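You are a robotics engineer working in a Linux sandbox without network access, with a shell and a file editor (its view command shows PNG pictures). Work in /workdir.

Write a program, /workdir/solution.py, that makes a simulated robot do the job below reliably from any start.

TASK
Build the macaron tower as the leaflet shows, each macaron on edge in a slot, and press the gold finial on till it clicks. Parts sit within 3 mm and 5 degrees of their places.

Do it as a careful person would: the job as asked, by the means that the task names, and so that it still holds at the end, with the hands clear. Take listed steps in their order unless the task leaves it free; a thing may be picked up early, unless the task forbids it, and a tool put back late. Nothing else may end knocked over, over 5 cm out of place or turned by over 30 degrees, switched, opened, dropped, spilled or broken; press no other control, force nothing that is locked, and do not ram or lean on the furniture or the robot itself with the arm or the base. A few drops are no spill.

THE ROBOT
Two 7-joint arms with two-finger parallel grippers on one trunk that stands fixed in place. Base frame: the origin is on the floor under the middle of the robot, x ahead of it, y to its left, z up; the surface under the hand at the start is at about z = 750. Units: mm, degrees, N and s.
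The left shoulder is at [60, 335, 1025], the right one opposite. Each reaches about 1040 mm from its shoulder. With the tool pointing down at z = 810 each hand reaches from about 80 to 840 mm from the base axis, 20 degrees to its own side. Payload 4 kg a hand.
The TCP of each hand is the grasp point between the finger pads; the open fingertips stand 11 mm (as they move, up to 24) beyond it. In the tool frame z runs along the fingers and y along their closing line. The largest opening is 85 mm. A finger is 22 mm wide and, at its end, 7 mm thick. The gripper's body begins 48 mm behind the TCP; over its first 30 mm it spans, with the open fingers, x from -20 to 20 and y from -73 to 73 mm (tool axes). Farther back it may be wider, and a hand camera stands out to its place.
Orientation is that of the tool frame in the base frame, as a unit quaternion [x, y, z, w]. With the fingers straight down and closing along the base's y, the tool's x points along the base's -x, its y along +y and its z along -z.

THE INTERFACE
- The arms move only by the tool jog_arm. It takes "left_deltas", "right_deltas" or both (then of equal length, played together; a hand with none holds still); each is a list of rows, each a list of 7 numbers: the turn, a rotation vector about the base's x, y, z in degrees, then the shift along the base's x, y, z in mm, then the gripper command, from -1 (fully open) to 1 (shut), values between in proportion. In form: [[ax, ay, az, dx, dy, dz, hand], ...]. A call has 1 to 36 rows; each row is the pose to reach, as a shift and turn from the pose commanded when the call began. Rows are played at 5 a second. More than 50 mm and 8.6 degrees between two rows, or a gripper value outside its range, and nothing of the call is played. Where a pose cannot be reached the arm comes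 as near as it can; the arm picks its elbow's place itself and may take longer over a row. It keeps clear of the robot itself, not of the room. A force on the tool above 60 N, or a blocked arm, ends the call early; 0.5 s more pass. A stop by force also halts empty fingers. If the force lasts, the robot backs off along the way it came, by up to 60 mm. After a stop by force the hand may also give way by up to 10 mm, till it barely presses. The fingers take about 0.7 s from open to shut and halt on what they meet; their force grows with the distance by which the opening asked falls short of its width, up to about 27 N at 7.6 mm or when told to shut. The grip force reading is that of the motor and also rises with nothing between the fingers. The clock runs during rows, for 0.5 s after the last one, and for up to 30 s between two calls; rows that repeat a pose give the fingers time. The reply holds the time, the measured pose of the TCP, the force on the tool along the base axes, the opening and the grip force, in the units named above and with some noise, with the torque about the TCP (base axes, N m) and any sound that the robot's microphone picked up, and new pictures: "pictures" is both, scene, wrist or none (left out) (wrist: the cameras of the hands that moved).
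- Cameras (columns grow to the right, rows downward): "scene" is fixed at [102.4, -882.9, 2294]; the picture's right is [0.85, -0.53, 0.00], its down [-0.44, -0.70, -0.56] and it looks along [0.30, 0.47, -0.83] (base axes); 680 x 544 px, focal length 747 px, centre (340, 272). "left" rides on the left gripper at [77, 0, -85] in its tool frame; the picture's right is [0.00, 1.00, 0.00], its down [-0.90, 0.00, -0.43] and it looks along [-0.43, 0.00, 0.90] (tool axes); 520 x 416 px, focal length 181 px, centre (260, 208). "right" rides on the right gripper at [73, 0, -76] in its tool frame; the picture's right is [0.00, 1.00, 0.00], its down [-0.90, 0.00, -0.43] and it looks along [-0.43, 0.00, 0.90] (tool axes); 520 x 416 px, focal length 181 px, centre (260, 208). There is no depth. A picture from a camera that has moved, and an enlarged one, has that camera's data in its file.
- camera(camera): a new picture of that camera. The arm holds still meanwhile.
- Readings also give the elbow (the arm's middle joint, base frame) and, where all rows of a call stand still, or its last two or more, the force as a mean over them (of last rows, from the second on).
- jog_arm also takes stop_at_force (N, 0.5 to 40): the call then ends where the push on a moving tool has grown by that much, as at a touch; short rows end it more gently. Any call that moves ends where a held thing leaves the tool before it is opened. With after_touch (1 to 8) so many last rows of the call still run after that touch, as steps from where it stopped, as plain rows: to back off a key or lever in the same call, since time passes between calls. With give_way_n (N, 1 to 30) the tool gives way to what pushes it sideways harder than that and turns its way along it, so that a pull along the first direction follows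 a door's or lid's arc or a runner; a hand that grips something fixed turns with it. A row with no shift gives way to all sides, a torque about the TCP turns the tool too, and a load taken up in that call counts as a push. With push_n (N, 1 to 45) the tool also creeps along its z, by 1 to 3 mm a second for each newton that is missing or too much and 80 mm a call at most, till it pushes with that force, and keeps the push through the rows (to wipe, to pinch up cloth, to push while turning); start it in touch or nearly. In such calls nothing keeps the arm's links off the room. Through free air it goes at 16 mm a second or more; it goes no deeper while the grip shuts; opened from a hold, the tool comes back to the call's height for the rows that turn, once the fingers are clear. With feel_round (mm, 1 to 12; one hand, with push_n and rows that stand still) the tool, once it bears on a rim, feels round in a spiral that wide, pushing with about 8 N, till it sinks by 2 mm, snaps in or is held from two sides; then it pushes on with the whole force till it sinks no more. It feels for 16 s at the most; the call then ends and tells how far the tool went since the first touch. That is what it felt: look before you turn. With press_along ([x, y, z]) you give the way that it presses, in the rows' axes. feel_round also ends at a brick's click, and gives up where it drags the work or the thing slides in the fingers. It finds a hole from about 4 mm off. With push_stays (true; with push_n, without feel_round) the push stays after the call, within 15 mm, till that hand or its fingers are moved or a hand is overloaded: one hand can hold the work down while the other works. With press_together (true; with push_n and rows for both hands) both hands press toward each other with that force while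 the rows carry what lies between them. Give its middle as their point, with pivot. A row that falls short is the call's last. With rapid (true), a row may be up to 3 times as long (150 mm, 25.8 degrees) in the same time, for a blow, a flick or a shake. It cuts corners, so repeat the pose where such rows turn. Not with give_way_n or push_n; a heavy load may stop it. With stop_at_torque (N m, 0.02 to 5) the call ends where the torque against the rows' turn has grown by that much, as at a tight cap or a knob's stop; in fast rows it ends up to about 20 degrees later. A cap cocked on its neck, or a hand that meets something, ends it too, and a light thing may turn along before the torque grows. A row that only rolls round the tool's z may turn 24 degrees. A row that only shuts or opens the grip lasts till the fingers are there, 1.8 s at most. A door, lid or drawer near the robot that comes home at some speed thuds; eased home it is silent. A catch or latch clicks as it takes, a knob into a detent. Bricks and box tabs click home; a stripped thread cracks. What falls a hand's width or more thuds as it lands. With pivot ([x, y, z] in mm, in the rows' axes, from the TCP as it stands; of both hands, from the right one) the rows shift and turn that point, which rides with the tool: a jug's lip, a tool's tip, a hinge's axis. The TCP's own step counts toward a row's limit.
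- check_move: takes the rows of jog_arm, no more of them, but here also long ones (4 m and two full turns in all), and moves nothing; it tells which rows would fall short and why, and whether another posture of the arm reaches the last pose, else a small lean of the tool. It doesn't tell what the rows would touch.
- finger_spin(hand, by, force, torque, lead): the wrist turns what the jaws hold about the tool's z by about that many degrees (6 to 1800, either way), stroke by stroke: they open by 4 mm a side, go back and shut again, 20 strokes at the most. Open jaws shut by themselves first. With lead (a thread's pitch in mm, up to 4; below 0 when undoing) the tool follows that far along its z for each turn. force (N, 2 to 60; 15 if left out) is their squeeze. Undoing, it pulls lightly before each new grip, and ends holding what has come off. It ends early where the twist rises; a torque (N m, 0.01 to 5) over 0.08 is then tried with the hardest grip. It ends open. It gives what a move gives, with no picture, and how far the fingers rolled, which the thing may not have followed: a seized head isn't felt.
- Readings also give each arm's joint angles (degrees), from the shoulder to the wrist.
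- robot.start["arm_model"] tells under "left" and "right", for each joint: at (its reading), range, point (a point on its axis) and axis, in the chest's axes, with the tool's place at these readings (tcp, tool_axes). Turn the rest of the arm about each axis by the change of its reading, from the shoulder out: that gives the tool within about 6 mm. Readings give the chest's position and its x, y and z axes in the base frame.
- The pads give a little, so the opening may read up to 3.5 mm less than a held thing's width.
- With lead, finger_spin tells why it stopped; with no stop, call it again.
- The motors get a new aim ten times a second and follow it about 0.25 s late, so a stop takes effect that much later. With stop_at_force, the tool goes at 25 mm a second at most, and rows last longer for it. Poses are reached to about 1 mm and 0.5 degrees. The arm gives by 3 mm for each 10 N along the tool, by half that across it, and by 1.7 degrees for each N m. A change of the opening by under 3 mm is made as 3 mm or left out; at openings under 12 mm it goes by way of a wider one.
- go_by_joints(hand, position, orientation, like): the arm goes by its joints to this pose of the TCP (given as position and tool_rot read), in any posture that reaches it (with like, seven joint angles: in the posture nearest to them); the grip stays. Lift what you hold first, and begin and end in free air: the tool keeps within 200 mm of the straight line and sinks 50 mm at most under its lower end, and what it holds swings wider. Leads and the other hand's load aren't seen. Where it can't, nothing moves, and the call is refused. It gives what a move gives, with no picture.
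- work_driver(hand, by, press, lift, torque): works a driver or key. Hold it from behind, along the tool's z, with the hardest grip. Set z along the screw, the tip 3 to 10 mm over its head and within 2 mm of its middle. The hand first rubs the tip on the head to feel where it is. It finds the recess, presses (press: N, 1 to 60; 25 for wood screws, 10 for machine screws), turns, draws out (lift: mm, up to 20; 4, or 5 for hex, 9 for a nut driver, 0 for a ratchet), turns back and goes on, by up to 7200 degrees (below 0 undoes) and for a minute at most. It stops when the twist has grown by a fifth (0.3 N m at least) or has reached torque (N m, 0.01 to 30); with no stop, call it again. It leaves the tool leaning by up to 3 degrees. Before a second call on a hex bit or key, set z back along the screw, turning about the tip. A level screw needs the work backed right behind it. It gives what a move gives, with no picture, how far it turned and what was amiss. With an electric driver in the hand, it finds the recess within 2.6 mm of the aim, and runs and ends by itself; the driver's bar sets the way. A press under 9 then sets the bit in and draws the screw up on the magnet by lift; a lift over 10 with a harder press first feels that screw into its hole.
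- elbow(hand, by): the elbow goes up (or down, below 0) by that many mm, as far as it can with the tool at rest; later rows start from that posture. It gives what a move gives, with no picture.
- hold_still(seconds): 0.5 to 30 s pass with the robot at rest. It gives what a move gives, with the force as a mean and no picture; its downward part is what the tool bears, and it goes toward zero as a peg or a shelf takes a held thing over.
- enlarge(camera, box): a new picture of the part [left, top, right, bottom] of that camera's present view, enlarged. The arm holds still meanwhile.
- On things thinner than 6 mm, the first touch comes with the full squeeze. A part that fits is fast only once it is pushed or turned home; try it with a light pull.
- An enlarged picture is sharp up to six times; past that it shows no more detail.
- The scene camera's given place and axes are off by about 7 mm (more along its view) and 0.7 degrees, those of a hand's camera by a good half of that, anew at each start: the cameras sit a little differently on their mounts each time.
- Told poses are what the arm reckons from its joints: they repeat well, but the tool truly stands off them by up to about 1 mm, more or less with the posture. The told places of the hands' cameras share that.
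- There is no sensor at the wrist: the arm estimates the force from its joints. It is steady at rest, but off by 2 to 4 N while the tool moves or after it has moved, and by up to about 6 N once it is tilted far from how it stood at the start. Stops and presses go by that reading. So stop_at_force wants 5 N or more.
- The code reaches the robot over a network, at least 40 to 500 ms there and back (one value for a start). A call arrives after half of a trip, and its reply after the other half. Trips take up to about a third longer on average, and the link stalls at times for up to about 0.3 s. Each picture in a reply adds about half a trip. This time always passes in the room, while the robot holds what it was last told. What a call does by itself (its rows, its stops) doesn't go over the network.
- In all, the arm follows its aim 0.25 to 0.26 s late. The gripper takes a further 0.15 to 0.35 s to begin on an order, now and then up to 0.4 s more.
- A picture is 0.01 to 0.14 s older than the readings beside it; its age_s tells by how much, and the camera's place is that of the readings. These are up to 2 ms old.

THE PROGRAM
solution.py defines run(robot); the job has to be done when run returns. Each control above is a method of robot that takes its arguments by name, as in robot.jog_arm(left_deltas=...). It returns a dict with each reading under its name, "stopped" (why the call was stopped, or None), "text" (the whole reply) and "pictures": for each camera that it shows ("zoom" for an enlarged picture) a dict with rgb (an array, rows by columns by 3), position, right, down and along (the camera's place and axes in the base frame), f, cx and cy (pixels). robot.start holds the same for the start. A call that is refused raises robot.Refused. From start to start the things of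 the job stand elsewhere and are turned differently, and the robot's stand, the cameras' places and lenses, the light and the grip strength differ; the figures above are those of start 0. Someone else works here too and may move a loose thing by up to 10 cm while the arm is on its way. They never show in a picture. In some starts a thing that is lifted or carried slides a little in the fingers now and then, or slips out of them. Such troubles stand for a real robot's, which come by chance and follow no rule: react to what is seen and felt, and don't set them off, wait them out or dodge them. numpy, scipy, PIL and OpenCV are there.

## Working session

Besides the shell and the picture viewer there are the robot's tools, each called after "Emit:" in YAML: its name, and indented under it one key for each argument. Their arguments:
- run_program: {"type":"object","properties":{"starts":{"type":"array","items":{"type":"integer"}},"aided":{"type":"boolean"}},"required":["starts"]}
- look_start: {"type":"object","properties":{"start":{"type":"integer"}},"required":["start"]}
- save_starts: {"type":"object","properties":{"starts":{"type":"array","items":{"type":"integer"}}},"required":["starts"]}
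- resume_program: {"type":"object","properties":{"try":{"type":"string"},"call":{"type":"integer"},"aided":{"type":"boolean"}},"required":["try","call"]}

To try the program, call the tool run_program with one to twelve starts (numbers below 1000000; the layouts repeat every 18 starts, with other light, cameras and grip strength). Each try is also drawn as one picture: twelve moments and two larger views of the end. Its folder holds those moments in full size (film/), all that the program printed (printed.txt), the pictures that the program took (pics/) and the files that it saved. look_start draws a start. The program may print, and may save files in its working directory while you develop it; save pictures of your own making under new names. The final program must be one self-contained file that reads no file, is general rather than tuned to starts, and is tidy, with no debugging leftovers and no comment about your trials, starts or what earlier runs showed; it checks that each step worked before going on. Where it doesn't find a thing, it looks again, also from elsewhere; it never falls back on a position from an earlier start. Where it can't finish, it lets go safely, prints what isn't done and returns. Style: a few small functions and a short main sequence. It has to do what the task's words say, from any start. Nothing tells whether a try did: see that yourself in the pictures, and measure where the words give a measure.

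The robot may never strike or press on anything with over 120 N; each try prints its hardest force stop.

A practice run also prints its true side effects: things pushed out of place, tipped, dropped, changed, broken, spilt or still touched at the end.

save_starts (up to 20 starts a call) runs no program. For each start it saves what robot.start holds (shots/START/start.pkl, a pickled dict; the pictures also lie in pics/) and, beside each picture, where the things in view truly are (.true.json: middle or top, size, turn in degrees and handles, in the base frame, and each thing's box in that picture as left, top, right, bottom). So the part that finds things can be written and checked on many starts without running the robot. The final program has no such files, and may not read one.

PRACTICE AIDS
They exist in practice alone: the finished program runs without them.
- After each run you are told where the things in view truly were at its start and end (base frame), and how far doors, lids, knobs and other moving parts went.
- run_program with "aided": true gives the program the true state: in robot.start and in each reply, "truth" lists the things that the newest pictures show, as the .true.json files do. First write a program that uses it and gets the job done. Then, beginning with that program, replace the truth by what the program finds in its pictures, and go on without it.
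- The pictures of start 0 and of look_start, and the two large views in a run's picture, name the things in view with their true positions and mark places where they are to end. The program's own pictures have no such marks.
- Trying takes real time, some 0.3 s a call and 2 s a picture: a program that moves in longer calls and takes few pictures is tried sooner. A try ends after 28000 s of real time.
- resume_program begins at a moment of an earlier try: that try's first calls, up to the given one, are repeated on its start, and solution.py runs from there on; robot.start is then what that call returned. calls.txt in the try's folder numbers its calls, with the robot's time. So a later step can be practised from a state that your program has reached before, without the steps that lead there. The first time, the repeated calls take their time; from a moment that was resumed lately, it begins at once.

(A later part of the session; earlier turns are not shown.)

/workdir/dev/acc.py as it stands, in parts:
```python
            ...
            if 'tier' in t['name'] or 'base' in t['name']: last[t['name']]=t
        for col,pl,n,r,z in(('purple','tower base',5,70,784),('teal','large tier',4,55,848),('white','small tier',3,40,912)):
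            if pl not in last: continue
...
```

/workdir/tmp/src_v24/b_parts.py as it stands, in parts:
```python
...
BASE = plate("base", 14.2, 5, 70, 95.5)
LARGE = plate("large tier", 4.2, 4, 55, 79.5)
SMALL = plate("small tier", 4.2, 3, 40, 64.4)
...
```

View /workdir/tmp/a.png

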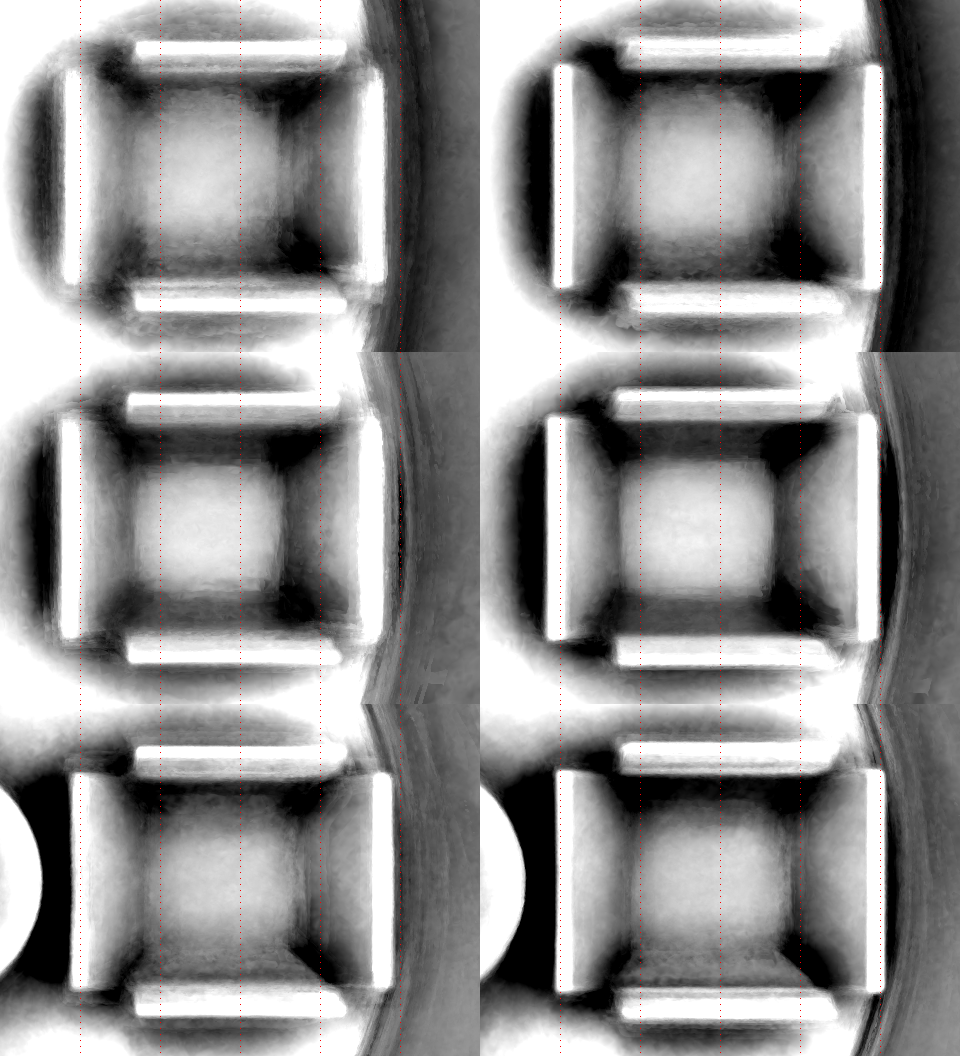

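```bash
cd /workdir; sed -i 's/plate("large tier", 4.2, 4, 55, 79.5)/plate("large tier", 4.2, 4, 54, 79.5)/' src/b_parts.py; sed -i "s/'large tier',4,55/'large tier',4,54/" dev/acc.py; python3 dev/acc.py 037_start6 038 039 040 041; W=170 dev/lg 041_start65 395 600 | grep -v 'PLAN_\|LOWER\|MEAN' | head -60
```

```text
5 205 mean [-0.4   0.04  0.11  0.  ] sd [1.04 0.73 0.68 0.  ] min [-2.2 -1.5 -2.   0. ] max [1.87 2.02 5.   0.  ] dist max 2.7
4 164 mean [-0.08 -0.    0.01  0.  ] sd [1.19 0.73 0.37 0.  ] min [-2.39 -1.68 -1.    0.  ] max [2.32 1.89 1.   0.  ] dist max 2.5
3 94 mean [-0.11 -0.11  0.03  0.  ] sd [1.23 0.65 0.47 0.  ] min [-2.05 -2.31 -2.    0.  ] max [2.19 1.05 2.   0.  ] dist max 2.4
[]
tiers off axis [0.9  1.05] [1.41 2.24]
#395 FIT check_grip 0.93 117 d [-1.4 0.1 4.4 0.2 -0.9 0.1] large tier [521.1 39.4 887.4] tilt 0.9 az -32 yaw -1.5 | err [0.1 0.4 1.4] tyaw -91.0 ttilt 2 dyaw -0.5
#402 FIT check_grip 0.24 124 d [-1.3 0.1 -2.4 -4.8 -2.5 -2.4] large tier [691.5 32.8 872.4] tilt 5.7 az 61 yaw -0.9 | err [154.5 -9.2 78.4] tyaw -91.0 ttilt 19 dyaw 0.1
#402 TROUBLE the large tier slipped out of the fingers
#402 PRINT Trying again: the large tier slipped out of the fingers.
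#406 SEAT 0.39 208 large tier [689.7 27.6 841.6] tilt 8.7 az 39 yaw -161.2 | err [152.7 -14.4 47.6] tyaw -91.0 ttilt 19 dyaw 19.8
#408 FIT check_tower 0.74 175 d [-0.1 -0.2 -0.2 -0. 0. -0.4] base [696.1 35.1 773.2] tilt 0.1 az -121 yaw 178.3 | err [ 0.1 -0.9 0.2] tyaw -92.0 ttilt 0 dyaw 0.3
#409 SEAT 0.45 87 purple [627. 36.1 783.9] tilt 90.3 az 88 | err [-0. -1.9 -0.1] tyaw -2.0 ttilt 90
#410 SEAT 0.90 90 purple [672.9 -29.9 784. ] tilt 90.4 az 160 | err [ 0.9 -1.9 0. ] tyaw 70.0 ttilt 90
#411 SEAT 0.78 92 purple [750.5 -8.2 783.9] tilt 90.9 az -127 | err [ 0.5 -1.2 -0.1] tyaw -38.0 ttilt 90
#412 SEAT 0.94 88 purple [752.7 73.8 784. ] tilt 90.7 az -56 | err [ 0.7 -1.2 0. ] tyaw 34.0 ttilt 90
#413 SEAT 0.88 86 purple [677. 101. 784.] tilt 89.7 az 16 | err [-0. -1. -0.] tyaw -74.0 ttilt 90
#462 SURVEY missing []
#466 CHOOSE purple left cost 1.11 seat 0 at [627.5 37.3 783.8] lean 0 camz -0.00 head -1 width 26 depth 3.4
#488 FIT check_grip 0.18 67 d [ 1.2 0.1 1.1 0.1 -0.2 0.4] purple [628.3 36.4 827.8] tilt 90.1 az 88 | err [ 1.3 -1.6 42.8] tyaw -12.0 ttilt 94
#488 TROUBLE the purple slipped out of the fingers
#488 PRINT Trying again: the purple slipped out of the fingers.
#492 SEAT 0.75 87 purple [627.4 36.8 783.8] tilt 86.5 az 83 | err [ 0.4 -1.2 -1.2] tyaw -12.0 ttilt 94
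#494 FIT check_tower 0.77 175 d [-0.1 0.3 -0.1 0. 0. -0. ] base [696. 35.4 773.2] tilt 0.1 az -119 yaw 178.2 | err [ 0. -0.6 0.2] tyaw -92.0 ttilt 0 dyaw 0.2
#495 SEAT 0.76 87 purple [627.4 36.7 783.7] tilt 86.7 az 83 | err [ 0.4 -1.3 -1.3] tyaw -12.0 ttilt 94
#496 SEAT 0.91 90 purple [672.7 -29.6 784. ] tilt 90.2 az 160 | err [ 0.7 -1.6 -0. ] tyaw 70.0 ttilt 90
#497 SEAT 0.77 92 purple [750.4 -8. 783.9] tilt 90.8 az -127 | err [ 0.4 -1. -0.1] tyaw -38.0 ttilt 90
#498 SEAT 0.93 88 purple [752.6 74.2 784. ] tilt 90.7 az -56 | err [ 0.6 -0.8 -0. ] tyaw 34.0 ttilt 90
#499 SEAT 0.87 86 purple [676.8 101.4 784. ] tilt 89.7 az 16 | err [-0.2 -0.6 -0. ] tyaw -74.0 ttilt 90
#540 SURVEY missing []
#540 CHOOSE large tier left cost 0.25 seat 0 at [530.4 39.6 790.8] lean 10 camz 0.17 head -101 width 15 depth 10.0
#553 FIT check_grip 0.89 131 d [ 0. -0.3 -0.7 0.7 0.3 -0. ] large tier [526.4 40.4 824.8] tilt 9.0 az -179 yaw -1.6 | err [-0.6 -0.6 -0.2] tyaw -92.0 ttilt 8 dyaw 0.4
#557 FIT check_tower 0.83 103 d [-0.1 0. 0.1 -0. -0. 0.3] base [695.9 35.4 773.2] tilt 0.1 az -130 yaw 178.6 | err [-0.1 -0.6 0.2] tyaw -92.0 ttilt 0 dyaw 0.6
#559 FIT check_grip 0.83 129 d [-1.9 0.2 -0.1 -1.1 1. -0.1] large tier [546.7 68. 891.8] tilt 1.4 az 120 yaw 87.9 | err [-0.3 0. -0.2] tyaw -2.0 ttilt 1 dyaw -0.1
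#563 FIT check_grip 0.83 129 d [-0.1 0.2 -0.2 0.1 0.1 0.1] large tier [696.1 35. 871.1] tilt 0.4 az -92 yaw 88.9 | err [0.1 0. 0.1] tyaw -1.0 ttilt 1 dyaw -0.1
#570 SEAT 0.95 208 large tier [696.4 35.1 842.2] tilt 0.2 az -123 yaw 178.5 | err [ 0.4 -0.9 -0.8] tyaw -2.0 ttilt 0 dyaw 0.5
#570 CHOOSE teal right cost 1.45 seat 0 at [ 652.8 -237.4 780. ] lean 0 camz -0.00 head -3 width 26 depth 1.3
#595 FIT check_grip 0.78 60 d [-0.2 -0.4 0.5 -0.5 1.6 -0.4] teal [ 652. -236.7 824.7] tilt 90.5 az 90 | err [-1. 0.3 -0.3] tyaw 0.0 ttilt 90
#599 FIT check_tower 0.89 198 d [-0.2 0.8 -0.4 0. 0. 0.1] large tier [695.6 36.2 841.9] tilt 0.1 az -126 yaw 178.6 | err [-0.4 0.2 -1.1] tyaw -2.0 ttilt 0 dyaw 0.6
```

```bash
cd /workdir && wc -l src/*.py && cat dev/build.sh && cat src/a_geometry.py src/b_parts.py
```

```text
   84 src/a_geometry.py
   92 src/b_parts.py
  217 src/c_seeing.py
  183 src/d_arm.py
  127 src/e_plan.py
  470 src/f_job.py
 1173 total
#!/bin/bash
cd /workdir; cat src/[a-z]_*.py > solution.py
if [ "$1" != final ]; then cat dev/hooks.py $@ >> solution.py; fi
python3 -c "import ast;ast.parse(open('solution.py').read())" && wc -l solution.py
"""Builds the macaron tower, guided by the hand cameras. Units: mm, degrees, N. Poses are 4 x 4 matrices."""
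from dataclasses import dataclass, replace

import cv2
import numpy as np
from scipy.ndimage import map_coordinates, maximum_filter
from scipy.optimize import linear_sum_assignment
from scipy.spatial.transform import Rotation

X, Y, Z = np.eye(3)
TABLE = 750.0
AREA = (220, 1010), (-660, 660)  # where on the table to look for parts


class Trouble(Exception):
    """A step did not come off."""


# ---------------------------------------------------------------- geometry

def unit(v):
    return v / (np.linalg.norm(v, axis=-1, keepdims=True) + 1e-9)


def dot(a, b):
    return np.sum(a * b, axis=-1)


def twist(a, b, axis):
    """The angle from a to b about the axis."""
    return np.degrees(np.arctan2(dot(np.cross(a, b), axis), dot(a, b)))


def frame(axes=np.eye(3), origin=np.zeros(3)):
    pose = np.zeros(np.broadcast_shapes(np.shape(axes)[:-2], np.shape(origin)[:-1]) + (4, 4))
    pose[..., :3, :3], pose[..., :3, 3], pose[..., 3, 3] = axes, origin, 1
    return pose


def shift(by):
    return frame(origin=by)


def turn(axis, degrees):
    return frame(Rotation.from_rotvec(np.multiply.outer(degrees, axis), degrees=True).as_matrix())


def nudged(pose, by):
    """The pose shifted by by[:3] and turned about its own origin by by[3:], both along the outer axes."""
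    return frame(Rotation.from_rotvec(by[3:], degrees=True).as_matrix() @ pose[:3, :3], pose[:3, 3] + by[:3])


def offset(start, end):
    """The nudge that takes one pose to the other."""
    return np.r_[end[:3, 3] - start[:3, 3], Rotation.from_matrix(end[:3, :3] @ start[:3, :3].T).as_rotvec(degrees=True)]


def raised(pose, height):
    return shift(max(height - pose[2, 3], 0) * Z) @ pose


def apply(pose, points):
    return points @ pose[:3, :3].T + pose[:3, 3]


def circle(radius, height, count=48):
    angles = np.linspace(0, 2 * np.pi, count, endpoint=False)
    return np.c_[radius * np.cos(angles), radius * np.sin(angles), np.full(count, height)]


def solid(*profile):
    """Points on a convex body of revolution, from its (radius, height) profile."""
    return np.vstack([circle(radius, height) for radius, height in profile])


def box(xs, ys, zs, spacing=np.inf):
    """A grid of points that fills a box; by default its corners."""
    ticks = [np.linspace(a, b, 2 + int(abs(b - a) / spacing)) for a, b in (xs, ys, zs)]
    return np.stack(np.meshgrid(*ticks), -1).reshape(-1, 3)


inverse = np.linalg.inv


# ---------------------------------------------------------------- the parts

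HUB, PEG, STOREY = 20, 13, 64  # over a plate's face: its hub, the peg on that, and the next plate
SEAT, THICKNESS = 20, 26  # a macaron's radius and thickness
RACK, WALL = 10, 16  # the height of a rack's floor, and of a slot's side walls
SLOT_WALLS = [((-14, 14), (15, 18.5), (0, WALL)), ((-14, 14), (-15, -18.5), (0, WALL)),
              ((18, 21), (-14, 14), (0, 12)), ((-18, -21), (-14, 14), (0, 12))]


@dataclass(eq=False)
class Kind:
    name: str
    colour: str
    solids: list  # convex pieces about the part's z
    grip: float  # where on that axis the fingers take it
    width: float  # its diameter there
    stances: list  # ways to rest on the table, the handiest first: (tilt of its axis, height of its grip point)
    length: float = 0  # from end to end
    drop: float = 0  # how far it may fall into its place
    slots: tuple = ()  # plates only: what each slot holds, their distance from the middle, and the gold ring's radius
    slot_radius: float = 0
    ring: float = 0


@dataclass(eq=False)
class Part:
    kind: Kind
    pose: np.ndarray

    def bodies(self):
        return [apply(self.pose, body) for body in self.kind.solids]

    def grip_point(self):
        return apply(self.pose, self.kind.grip * Z)


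def macaron(colour):
    shell = [(20.4, 3), (20.4, 5.5), (19.8, 8), (17.7, 10.5), (12, 12.7), (5, 13.5)]
    body = solid(*shell, *[(radius, -height) for radius, height in shell])
    return Kind(f"{colour} macaron", colour, [body], 0, 40.8, [(90, SEAT), (0, THICKNESS / 2)], THICKNESS, drop=4)


def plate(name, foot, slots, slot_radius, ring):
    """A plate's origin is the middle of its face, and its x points at a slot."""
    solids = [solid((ring + 1.5, -4), (ring + 1.5, 0)), solid((15, 0), (15, HUB)), solid((7.5, HUB), (7.5, HUB + PEG))]
    return Kind(name, "ring", solids, HUB + PEG, 15, [(0, foot + HUB + PEG)],
                slots=(None,) * slots, slot_radius=slot_radius, ring=ring)


PURPLE, TEAL, WHITE = MACARONS = [macaron(colour) for colour in ("purple", "teal", "white")]
BASE = plate("base", 14.2, 5, 70, 95.5)
LARGE = plate("large tier", 4.2, 4, 54, 79.5)
SMALL = plate("small tier", 4.2, 3, 40, 64.4)
COLUMN = Kind("column", "gold", [solid((12.4, 0), (12.4, 40)), solid((7.3, 40), (7.3, 51), (5.8, 53))],
              26, 26, [(0, 26), (90, 13)], 53)
BALL = solid(*[(15.5 * np.cos(angle), 42.5 + 15.5 * np.sin(angle)) for angle in np.linspace(-1.5, 1.5, 15)])
FINIAL = Kind("finial", "gold", [solid((12.5, 0), (12.5, 18.5), (11.5, 19.5)), solid((7, 19.5), (6.5, 30)), BALL],
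              42.5, 31, [(0, 42.5), (86, 15.5)], 58)
LEAFLET = [BASE] + [PURPLE] * 5 + [COLUMN, LARGE] + [TEAL] * 4 + [COLUMN, SMALL] + [WHITE] * 3 + [FINIAL]


def slot_frames(kind):
    return turn(Z, np.linspace(0, 360, len(kind.slots), endpoint=False)) @ shift(kind.slot_radius * X)


def resting(kind, stance, spot, heading):
    """The pose of a part at rest in this stance, with its grip point over a spot on the table."""
    tilt, height = stance
    return shift(np.r_[spot[:2], TABLE + height]) @ turn(Z, heading) @ turn(Y, tilt) @ shift(-kind.grip * Z)


def look_alikes(kind):
    """The turns after which a part looks the same."""
    spins = turn(Z, np.linspace(0, 360, len(kind.slots) or 72, endpoint=False))
    return np.r_[spins, spins @ turn(X, 180)] if kind in MACARONS else spins


def finger_tip(gap):
    """How far the fingertips stand beyond the TCP."""
    return 24 - 13 * max(0, (gap - 15) / 70) ** 2


def hand_boxes(gap, opened):
    """Boxes in the tool frame that the hand fills between two openings; the first six are the fingers'."""
    tip, near, far = finger_tip(gap), gap / 2, opened / 2
    finger = [(11, far + 7.5, tip - 12, tip), (11.5, far + 14, tip - 38, tip - 12), (20, far + 34, -75, tip - 38)]
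    boxes = [((-x, x), (side * near, side * y), (z0, z1)) for x, y, z0, z1 in finger for side in (1, -1)]
    body, camera = ((-62, 45), (-60, 60), (-130, -62)), ((50, 108), (-25, 25), (-130, -68))
    wrist = (-52, 90), (-55, 55), (-200, -130)
    return boxes + [body, camera, wrist]
```

```bash
cd /workdir && cat src/f_job.py
```

```text
# ---------------------------------------------------------------- finding the parts

# x, y toward the arm's own side, heading
LOOKOUTS = [(540, 100, -90), (540, 370, -90), (600, -20, 0), (640, 330, 0), (430, 200, -140)]
# heading, tilt, lean, the base's place in the tool frame
CALIBRATION = [(-100, 15, 12, (45, 0, 160)), (100, 15, 12, (45, 0, 160)), (0, 30, 0, (20, 0, 160)),
               (0, 5, 0, (45, 90, 190)), (0, 5, 0, (45, -90, 190)), (0, 5, 0, (35, 0, 95))]


class Job:
    """What is known of the table."""

    def __init__(self, robot):
        self.arms = [Arm(robot, "left"), Arm(robot, "right")]
        self.refusal = robot.Refused
        self.tower, self.loose, self.racks = [], [], []
        self.taken = []  # the parts as they stood when they were picked up
        self.finished = False

    def top_plate(self):
        return [part for part in self.tower if part.kind.slots][-1]

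    def part_in(self, seat):
        """The part of the tower that sits in this seat of the top plate, or None."""
        place = (self.top_plate().pose @ seat)[:3, 3]
        return next((part for part in self.tower if np.linalg.norm(part.pose[:3, 3] - place) < 9), None)

    def to_do(self):
        """The kinds of the parts that the tower still lacks, in the leaflet's order."""
        kinds = list(LEAFLET)
        for part in self.tower:
            kinds.remove(part.kind)
        return kinds

    def relief(self):
        racked = [part.pose for part in self.loose + self.taken if part.kind in MACARONS
                  and abs(part.pose[2, 2]) < .1 and abs(part.pose[2, 3] - TABLE - RACK - SEAT) < 3]
        slots = [shift(pose[:3, 3] - (SEAT - 2) * Z) @ turn(Z, twist(Y, pose[:3, 2], Z)) for pose in racked]
        return Relief(self.tower + self.loose, self.racks, slots)

    def safe_height(self):
        return max([TABLE + 70] + [part.bodies()[-1][:, 2].max() for part in self.tower]) + 115

    def missing(self, kind):
        return self.to_do().count(kind) > sum(part.kind is kind for part in self.loose)

    def park(self, arm):
        pose = pointing(arm.mirror * [370, 370, TABLE + 330], 0)
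        if np.linalg.norm(offset(arm.pose, pose)) > 10:
            arm.travel(pose, self.safe_height())

    def go(self, arm, pose):
        self.park(next(other for other in self.arms if other is not arm))
        pose = arm.within_reach(pose)
        for stop in plan_carry(arm, pose, self.relief(), self.safe_height()) if arm.held else []:
            if not arm.is_at(stop):
                arm.jog(stop)
        if not arm.is_at(pose):
            arm.travel(pose, self.safe_height())


def find_plate(arm, wide, kind, height, leeway=1, heading=0, aslant=False):
    guess = Part(kind, shift(likeliest_ring(wide, kind, height)) @ turn(Z, heading))
    part, share = locate(arm.look_at(guess), spun(guess), (10, 10, leeway, .1, .1, 15), aslant)
    return part if share > .55 else None


def floor_under(job, kind, view, point):
    """How high above the table a part stands that shows at this point: on the tower, in a rack, or not at all."""
    for plate in [part for part in job.tower if part.kind.slots][::-1]:
        if np.linalg.norm(view.behind(point, plate.pose[2, 3] + 15)[:2] - plate.pose[:2, 3]) < plate.kind.ring - 5:
            return plate.pose[2, 3] - TABLE
    in_rack = any(cv2.pointPolygonTest(np.float32(rack[:, :2]), tuple(point[:2]), True) > -15 for rack in job.racks)
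    return RACK if in_rack and kind in MACARONS else 0


def identify(job, arm, wide, colour, point, aslant):
    """The part that shows as a blob of this colour at this point, or None."""
    guesses = []
    for kind in {kind for kind in LEAFLET if kind.colour == colour}:
        for tilt, height in kind.stances:
            height += floor_under(job, kind, wide, point)
            for heading in range(0, 180 if kind in MACARONS else 360, 45) if tilt else [0]:
                guesses.append(Part(kind, resting(kind, (tilt, height), wide.behind(point, TABLE + height), heading)))
    view = arm.look_at(guesses[0])
    part, share = locate(view, guesses, AT_REST, aslant)
    return part if share > .5 and stands_out(view, part) else None


def take_stock(job, arm, aslant):
    """Adds what the arm's camera shows to the loose parts."""
    def known():
        return np.array([part.grip_point() for part in job.tower + job.loose])
    wide = arm.look()
    job.racks += find_racks(wide)
    for kind in (LARGE, SMALL):
        part = job.missing(kind) and find_plate(arm, wide, kind, TABLE + kind.stances[0][1] - kind.grip, aslant=aslant)
        if part:
            job.loose.append(part)
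    for colour in ("purple", "teal", "white", "gold"):
        for point in blobs(wide, colour)[:10]:
            pixels_apart = np.linalg.norm(wide.project(known()) - wide.project(point), axis=1)
            apart = pixels_apart * wide.depth(known()) / wide.focal
            if apart.min() > 20 and any(job.missing(kind) for kind in LEAFLET if kind.colour == colour):
                part = identify(job, arm, wide, colour, point, aslant)
                if part and job.missing(part.kind) and np.linalg.norm(known() - part.grip_point(), axis=1).min() > 22:
                    job.loose.append(part)


def survey(job):
    """Finds the loose parts afresh. While some are missing, it searches from more lookouts and for tumbled ones."""
    job.loose, job.racks = [], []
    for lookouts, aslant in (LOOKOUTS[:2], False), (LOOKOUTS, True):
        for arm in job.arms:
            for x, y, heading in lookouts:
                if not aslant or any(job.missing(kind) for kind in LEAFLET):
                    job.go(arm, pointing(arm.mirror * [x, y, TABLE + 320], heading * arm.mirror[1]))
                    take_stock(job, arm, aslant)


def look_closer(job, part):
    """Corrects the pose of a loose part from as near as the hand can safely come."""
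    point = part.grip_point()
    arm = job.arms[int(point[1] < 0)]
    pose = arm.within_reach(pointing(point + [-45, 0, 100], 0))
    job.go(arm, shift(max(30 - job.relief().headroom(pose, arm.gap), 0) * Z) @ pose)
    found = identify(job, arm, arm.look(), part.kind.colour, point, aslant=True)
    if found:
        part.kind, part.pose = found.kind, found.pose


def find_base(job, arm):
    """Takes the table's colour as grey, then finds the base."""
    for x, y, heading in LOOKOUTS:
        job.go(arm, pointing(arm.mirror * [x, y - 60, TABLE + 320], heading * arm.mirror[1]))
        arm.grey = np.ones(3, np.float32)
        wide = arm.look()
        pixels = wide.project(box((400, 850), (-400, 400), (TABLE, TABLE), 10))
        columns, rows = np.int32(pixels[wide.sample("clear", pixels) > .5]).T
        arm.grey = np.median(wide.rgb[rows, columns], 0)
        base = find_plate(arm, arm.view(arm.picture), BASE, TABLE + BASE.stances[0][1] - BASE.grip, 20)
        if base:
            return base
    raise Trouble("the base is not to be seen")


def calibrate(job, arm):
    """Works out how the camera sits on the hand by looking at the base from several sides.
    Gives the base, with its x at the slot that faces the robot."""
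    base, sights = find_base(job, arm), []
    middle = resting(BASE, BASE.stances[0], base.pose[:3, 3], 0)[:3, 3]
    bearing = twist(X, (middle - arm.shoulder) * [1, 1, 0], Z)
    for heading, tilt, lean, seen_at in CALIBRATION:
        attitude = turn(Z, bearing) @ turn(Y, -tilt) @ pointing([0, 0, 0], heading * arm.mirror[1], lean)
        job.go(arm, shift(middle) @ attitude @ shift(-np.array(seen_at)))
        found = find_plate(arm, arm.look(), BASE, middle[2], 20)
        if not found or np.linalg.norm(found.pose[:2, 3] - base.pose[:2, 3]) > 30:
            raise Trouble("the base is no longer where it was")
        view = arm.look_at(found)
        matched = match(view, BASE, found.pose, 2)
        on_ring = [column[matched[0][:, 2] == 0] for column in matched]
        sights.append((view, view.pose, shift(middle) @ turn(Z, twist(X, found.pose[:3, 0], Z)), on_ring))

    def errors(by):
        for view, mount, _, _ in sights:
            view.pose = mount @ nudged(np.eye(4), by[:6])
        return np.concatenate([misses(view, shift(by[6:]) @ pose, matched) for view, _, pose, matched in sights])
    by = np.zeros(9)
    for tolerance in (10, 3, 1):
        by = solve(errors, by, (20, 20, 20, 3, 3, 3, 30, 30, .01), tolerance)
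    if np.mean(abs(errors(by)) < 1.5) < .8:
        raise Trouble("the views of the base don't agree")
    arm.eye = arm.eye @ nudged(np.eye(4), by[:6])
    arm.look()
    guess = Part(BASE, shift(middle + by[6:]))
    base, _ = best_fit(arm.look_at(guess), spun(guess), (1, 1, .1, .1, .1, 15))
    return Part(BASE, min(base.pose @ look_alikes(BASE), key=lambda pose: pose[0, 0]))


def seats_for(job, kind):
    """Where parts of this kind belong, in the top plate's frame. The tiers' first slots line up with the base's."""
    top = job.top_plate()
    if kind in MACARONS:
        return slot_frames(top.kind) @ shift(SEAT * Z) @ turn(X, 90)
    if kind.slots:
        return [shift(STOREY * Z) @ turn(Z, twist(top.pose[:3, 0], job.tower[0].pose[:3, 0], Z))]
    return [shift(HUB * Z)]


def free_seats(job, kind):
    return [seat for seat in seats_for(job, kind) if not job.part_in(seat)]


def check_seat(job, arm, kind, seat):
    """Adds a part to the tower if the arm's last picture shows it well set in this seat; tells whether it does."""
    goal = job.top_plate().pose @ seat
    found, share = best_fit(arm.look_at(Part(kind, goal)), spun(Part(kind, goal)), JUST_SET)
    tolerance = 13 if kind.colour == "gold" else 6  # gloss blurs an outline
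    upright = dot(found.pose[:3, 2], goal[:3, 2]) > np.cos(np.radians(tolerance))
    clear = share > (.75 if kind.slots else .48)  # the ring of the plate below looks much like a tier's
    well_set = clear and upright and np.linalg.norm(found.grip_point() - apply(goal, kind.grip * Z)) < 5
    if well_set:
        job.tower.append(Part(kind, goal @ turn(Z, twist(goal[:3, 0], found.pose[:3, 0], Z) if kind.slots else 0)))
    return well_set


def review_tower(job):
    """Looks whether the next part has come to sit in its seat after all, and whether a macaron has left one."""
    middle = job.top_plate().pose[:3, 3]
    arm = job.arms[int(middle[1] < 0)]
    job.go(arm, pointing(middle + 220 * Z, -90 * arm.mirror[1]))
    arm.look()
    for kind in job.to_do()[:1]:
        for seat in free_seats(job, kind):
            check_seat(job, arm, kind, seat)
    check_tower(job, arm)
    for seat in seats_for(job, PURPLE):
        part = job.part_in(seat)
        if part:
            job.tower.remove(part)
            check_seat(job, arm, part.kind, seat)


def check_tower(job, arm):
    """Measures the top plate anew and lets the rest of the tower follow it; tells whether it was where expected."""
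    top, wide = job.top_plate(), arm.look()
    laden = replace(top.kind, slots=[part and part.kind for part in map(job.part_in, seats_for(job, PURPLE))])
    pose, share = fit(arm.look_at(top), laden, top.pose, (3, 3, .3, .1, .1, 2))
    if share < .42:
        found = find_plate(arm, wide, laden, top.pose[2, 3], heading=twist(X, top.pose[:3, 0], Z))
        if not found:
            raise Trouble("the tower is not where it was")
        pose = found.pose
    moved, slid = pose @ inverse(top.pose), shift((pose - top.pose)[:3, 3])
    for level, part in enumerate(job.tower):
        part.pose = (moved if share < .42 or level >= job.tower.index(top) else slid) @ part.pose
    return share >= .42


# ---------------------------------------------------------------- moving the parts

ASIDES = np.r_[[[0, 0, 0]], circle(2, 0, 4), circle(3.3, 0, 8)[1::2]]  # where to try when a part does not go in


def table_poses(job, kind, stance):
    """Poses at a free spot from which a part is easily taken again."""
    spot = job.relief().free_spot(70 + kind.ring / 2)
    spins = look_alikes(kind)[::1 if kind.slots else 2]
    return np.vstack([resting(kind, stance, spot, heading) @ spins for heading in range(120, 241, 20)])


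def choose(job, kind, seats):
    """Shares the parts out among the seats and plans the easiest move; failing that, a move to a better spot."""
    relief, parts = job.relief(), [part for part in job.loose if part.kind is kind]
    in_the_way = [part for part in parts if np.linalg.norm((part.pose - job.tower[0].pose)[:2, 3]) < BASE.ring]
    parts = in_the_way or parts
    def best(part, goals):
        return min((plan_move(arm, part, goals, relief) for arm in job.arms), key=lambda plan: plan.cost)
    plans = [[best(part, job.top_plate().pose @ seat @ look_alikes(kind)) for seat in seats] for part in parts]
    costs = np.reshape([[min(plan.cost, 1e3) for plan in row] for row in plans], (len(parts), len(seats)))
    for row, seat in sorted(zip(*linear_sum_assignment(costs)), key=lambda pair: costs[pair]):
        if np.isfinite(plans[row][seat].cost):
            plans[row][seat].seat = seat
            return plans[row][seat]
    for stance in kind.stances:
        for part in parts:
            plan = best(part, table_poses(job, kind, stance))
            if np.isfinite(plan.cost):
                return plan
    raise Trouble(f"no {kind.name} is in sight and within reach")


def lower(arm, tool, force=8):
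    """Feels its way down to a tool pose; gives how far above it the hand was stopped."""
    if not arm.jog(shift(17 * Z) @ tool, stop_at_force=9):
        arm.jog(tool, step=2, stop_at_force=force)
    return arm.pose[2, 3] - tool[2, 3]


def lift(job, arm, part):
    """Lifts a part that the fingers have shut on; one that lies under a tier is drawn out first."""
    points = np.vstack(part.bodies())
    nearest = np.linalg.norm(points[:, :2] - job.tower[0].pose[:2, 3], axis=1).min()
    if any(other.pose[2, 3] > points[:, 2].max() and nearest < other.kind.ring + 4 for other in job.tower):
        outward = unit((part.grip_point() - job.tower[0].pose[:3, 3]) * [1, 1, 0])
        arm.jog(shift(10 * Z + (LARGE.ring + 10 - nearest) * outward) @ arm.pose, step=6)
    arm.jog(shift(45 * Z) @ arm.pose, step=12)


def pick(job, plan):
    """Takes a part, and tells whether it did: one that is turned otherwise than thought is left for a new plan."""
    arm, part, kind = plan.arm, plan.part, plan.part.kind
    job.go(arm, shift(20 * Z) @ part.pose @ plan.grasp @ shift((-110 if kind.slots else -55) * Z))
    arm.fingers(plan.width + SLACK)
    arm.look()
    found, share = locate(arm.look_at(part), spun(part), aslant=True)
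    if share < .5:
        raise Trouble(f"the {kind.name} is not where it was")
    surprise, part.pose = offset(part.pose, found.pose), found.pose
    if np.linalg.norm(surprise[3:]) > 15:
        return False
    arm.jog(shift(40 * Z) @ part.pose @ plan.grasp)
    if lower(arm, part.pose @ plan.grasp) > 2.5:
        raise Trouble(f"the fingers met something on the way to the {kind.name}")
    if not arm.grip(kind, plan.width):
        arm.fingers(plan.width + SLACK)
        raise Trouble(f"the fingers missed the {kind.name}")
    job.loose.remove(part)
    job.taken.append(part)
    arm.held = Part(kind, inverse(arm.pose) @ part.pose)
    lift(job, arm, part)
    arm.check_grip()
    return True


def let_go(arm):
    arm.held = None
    arm.fingers(arm.gap + SLACK - 2)
    arm.jog(shift(45 * Z) @ arm.pose, step=12)


def put_on_table(job, arm):
    """Sets the held part down at a free spot: in a stance that suits it, or else as it hangs in the fingers."""
    kind, relief = arm.held.kind, job.relief()
    for stance in kind.stances:
        goals = table_poses(job, kind, stance)
        index = plan_delivery(arm, goals, relief)
        if index is not None:
            goal = goals[index]
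            break
    else:
        hanging = Part(kind, pointing(goals[0, :3, 3], 0) @ arm.held.pose)
        goal = shift((TABLE - np.vstack(hanging.bodies())[:, 2].min()) * Z) @ hanging.pose
    job.go(arm, shift(60 * Z) @ goal @ inverse(arm.held.pose))
    if not arm.check_grip():
        return put_on_table(job, arm)
    lower(arm, goal @ inverse(arm.held.pose))
    let_go(arm)
    job.loose.append(Part(kind, goal))


def tower_outlook(job, tool, kind):
    """A pose, turned like this one, from which the camera sees the top plate past a held part."""
    pose = frame(tool[:3, :3], job.top_plate().pose[:3, 3]) @ shift([-125, 0, -180] if kind.slots else [-45, 0, -150])
    return raised(pose, tool[2, 3] + 50)


def press_home(job):
    """Presses the finial down with the shut fingertips until it clicks."""
    top = apply(job.top_plate().pose, (HUB + FINIAL.grip + FINIAL.width / 2) * Z)
    tools = [pointing(top, heading, lean) @ shift([min(lean, 9), 0, -finger_tip(0)])
             for heading in range(-90, 91, 15) for lean in (0, 10, 20, 30, 40)]
    arm, tool = min(((arm, tool) for arm in job.arms for tool in tools), key=lambda pair: effort(*pair))
    job.go(arm, shift(35 * Z) @ tool)
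    arm.fingers(0)
    if abs(lower(arm, shift(-8 * Z) @ tool) - 9) > 6:
        raise Trouble("the finial is not where it was")
    for force in (18, 26, 34, 42):
        if not any(arm.clicked for arm in job.arms):
            arm.stay(8, push_n=force, press_along=[0, 0, -1])
    arm.jog(shift(45 * Z) @ arm.pose)
    if not any(arm.clicked for arm in job.arms):
        raise Trouble("the finial did not click")
    job.finished = True


def put_on_tower(job, arm, seat):
    """Sets the held part into a seat; tells whether the arm could do so the way it holds the part."""
    kind = arm.held.kind
    index = plan_delivery(arm, job.top_plate().pose @ seat @ look_alikes(kind), job.relief())
    if index is None:
        return False
    def tool():
        return job.top_plate().pose @ seat @ look_alikes(kind)[index] @ inverse(arm.held.pose)
    job.go(arm, tower_outlook(job, tool(), kind))
    if not (check_tower(job, arm) and arm.check_grip()):
        return put_on_tower(job, arm, seat)
    arm.jog(arm.within_reach(shift((50 if kind in MACARONS else 28) * Z) @ tool()))
    for aside in ASIDES:
        arm.jog(shift(28 * Z) @ tool())
        if not arm.check_grip():
            return put_on_tower(job, arm, seat)
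        spare = np.clip(1.5 - job.relief().headroom(tool(), arm.gap), 1, kind.drop + 2) if kind.drop else -.5
        went_in = lower(arm, shift(aside + spare * Z) @ tool(), 8 if kind in MACARONS else 14) < 3
        if went_in and (kind is not FINIAL or arm.check_grip()):  # its ball may turn and let it slide past the peg
            outlook = tower_outlook(job, arm.pose, PURPLE)
            let_go(arm)
            arm.jog(arm.within_reach(shift(30 * Z) @ outlook))
            arm.look()
            if not check_seat(job, arm, kind, seat) or kind in MACARONS and not check_tower(job, arm):
                raise Trouble(f"the {kind.name} is not in its place")
            return True
        arm.jog(shift(20 * Z) @ arm.pose)
    return False


def add_part(job, kind):
    """Fills a free seat with a part of this kind, if need be by way of the table and a new grip."""
    seats = free_seats(job, kind)
    for _ in range(5):
        plan = choose(job, kind, seats)
        if pick(job, plan):
            if put_on_tower(job, plan.arm, seats[plan.seat]):
                return
            put_on_table(job, plan.arm)
    raise Trouble(f"the {kind.name} does not go in")


def next_step(job):
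    last = job.tower[-1]
    tries = sum(part.kind is last.kind for part in job.taken)
    if last.kind.slots and abs(twist(job.tower[0].pose[:3, 0], last.pose[:3, 0], Z)) > 1.5 + tries:
        job.loose.append(job.tower.pop())  # a tier that sits askew is set once more
    if job.to_do():
        add_part(job, job.to_do()[0])
    else:
        press_home(job)


def empty_hands(job):
    for arm in job.arms:
        if arm.held:
            put_on_table(job, arm)
        elif arm.squeeze > IDLE and arm.opening:
            let_go(arm)


def start_afresh(job):
    """Puts down what the hands hold and looks at everything again."""
    empty_hands(job)
    review_tower(job)
    survey(job)
    for part in job.loose:
        if part.kind in job.to_do()[:1] and not part.kind.slots:
            look_closer(job, part)


def persist(job, step, *arguments):
    """Does a step, and after a mishap does it over."""
    for attempt in range(7):
        try:
            if attempt and step is next_step:
                start_afresh(job)
            return step(job, *arguments)
        except (Trouble, job.refusal) as trouble:
            print(f"Trying again: {trouble}.")
            reason = trouble
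    raise Trouble(reason)


def run(robot):
    job = Job(robot)
    try:
        for arm in job.arms:
            job.tower = [persist(job, calibrate, arm)]
        persist(job, survey)
        while not job.finished:
            persist(job, next_step)
        print("The tower is built.")
    except Trouble as trouble:
        left = [f"set the {kind.name}" for kind in job.to_do()] + ["press the finial home"]
        print(f"Stopped: {trouble}. Not done: {', '.join(left)}.")
    try:
        persist(job, empty_hands)
        for arm in job.arms:
            persist(job, Job.park, arm)
    except Trouble as trouble:
        print(f"The hands are not clear: {trouble}.")
```

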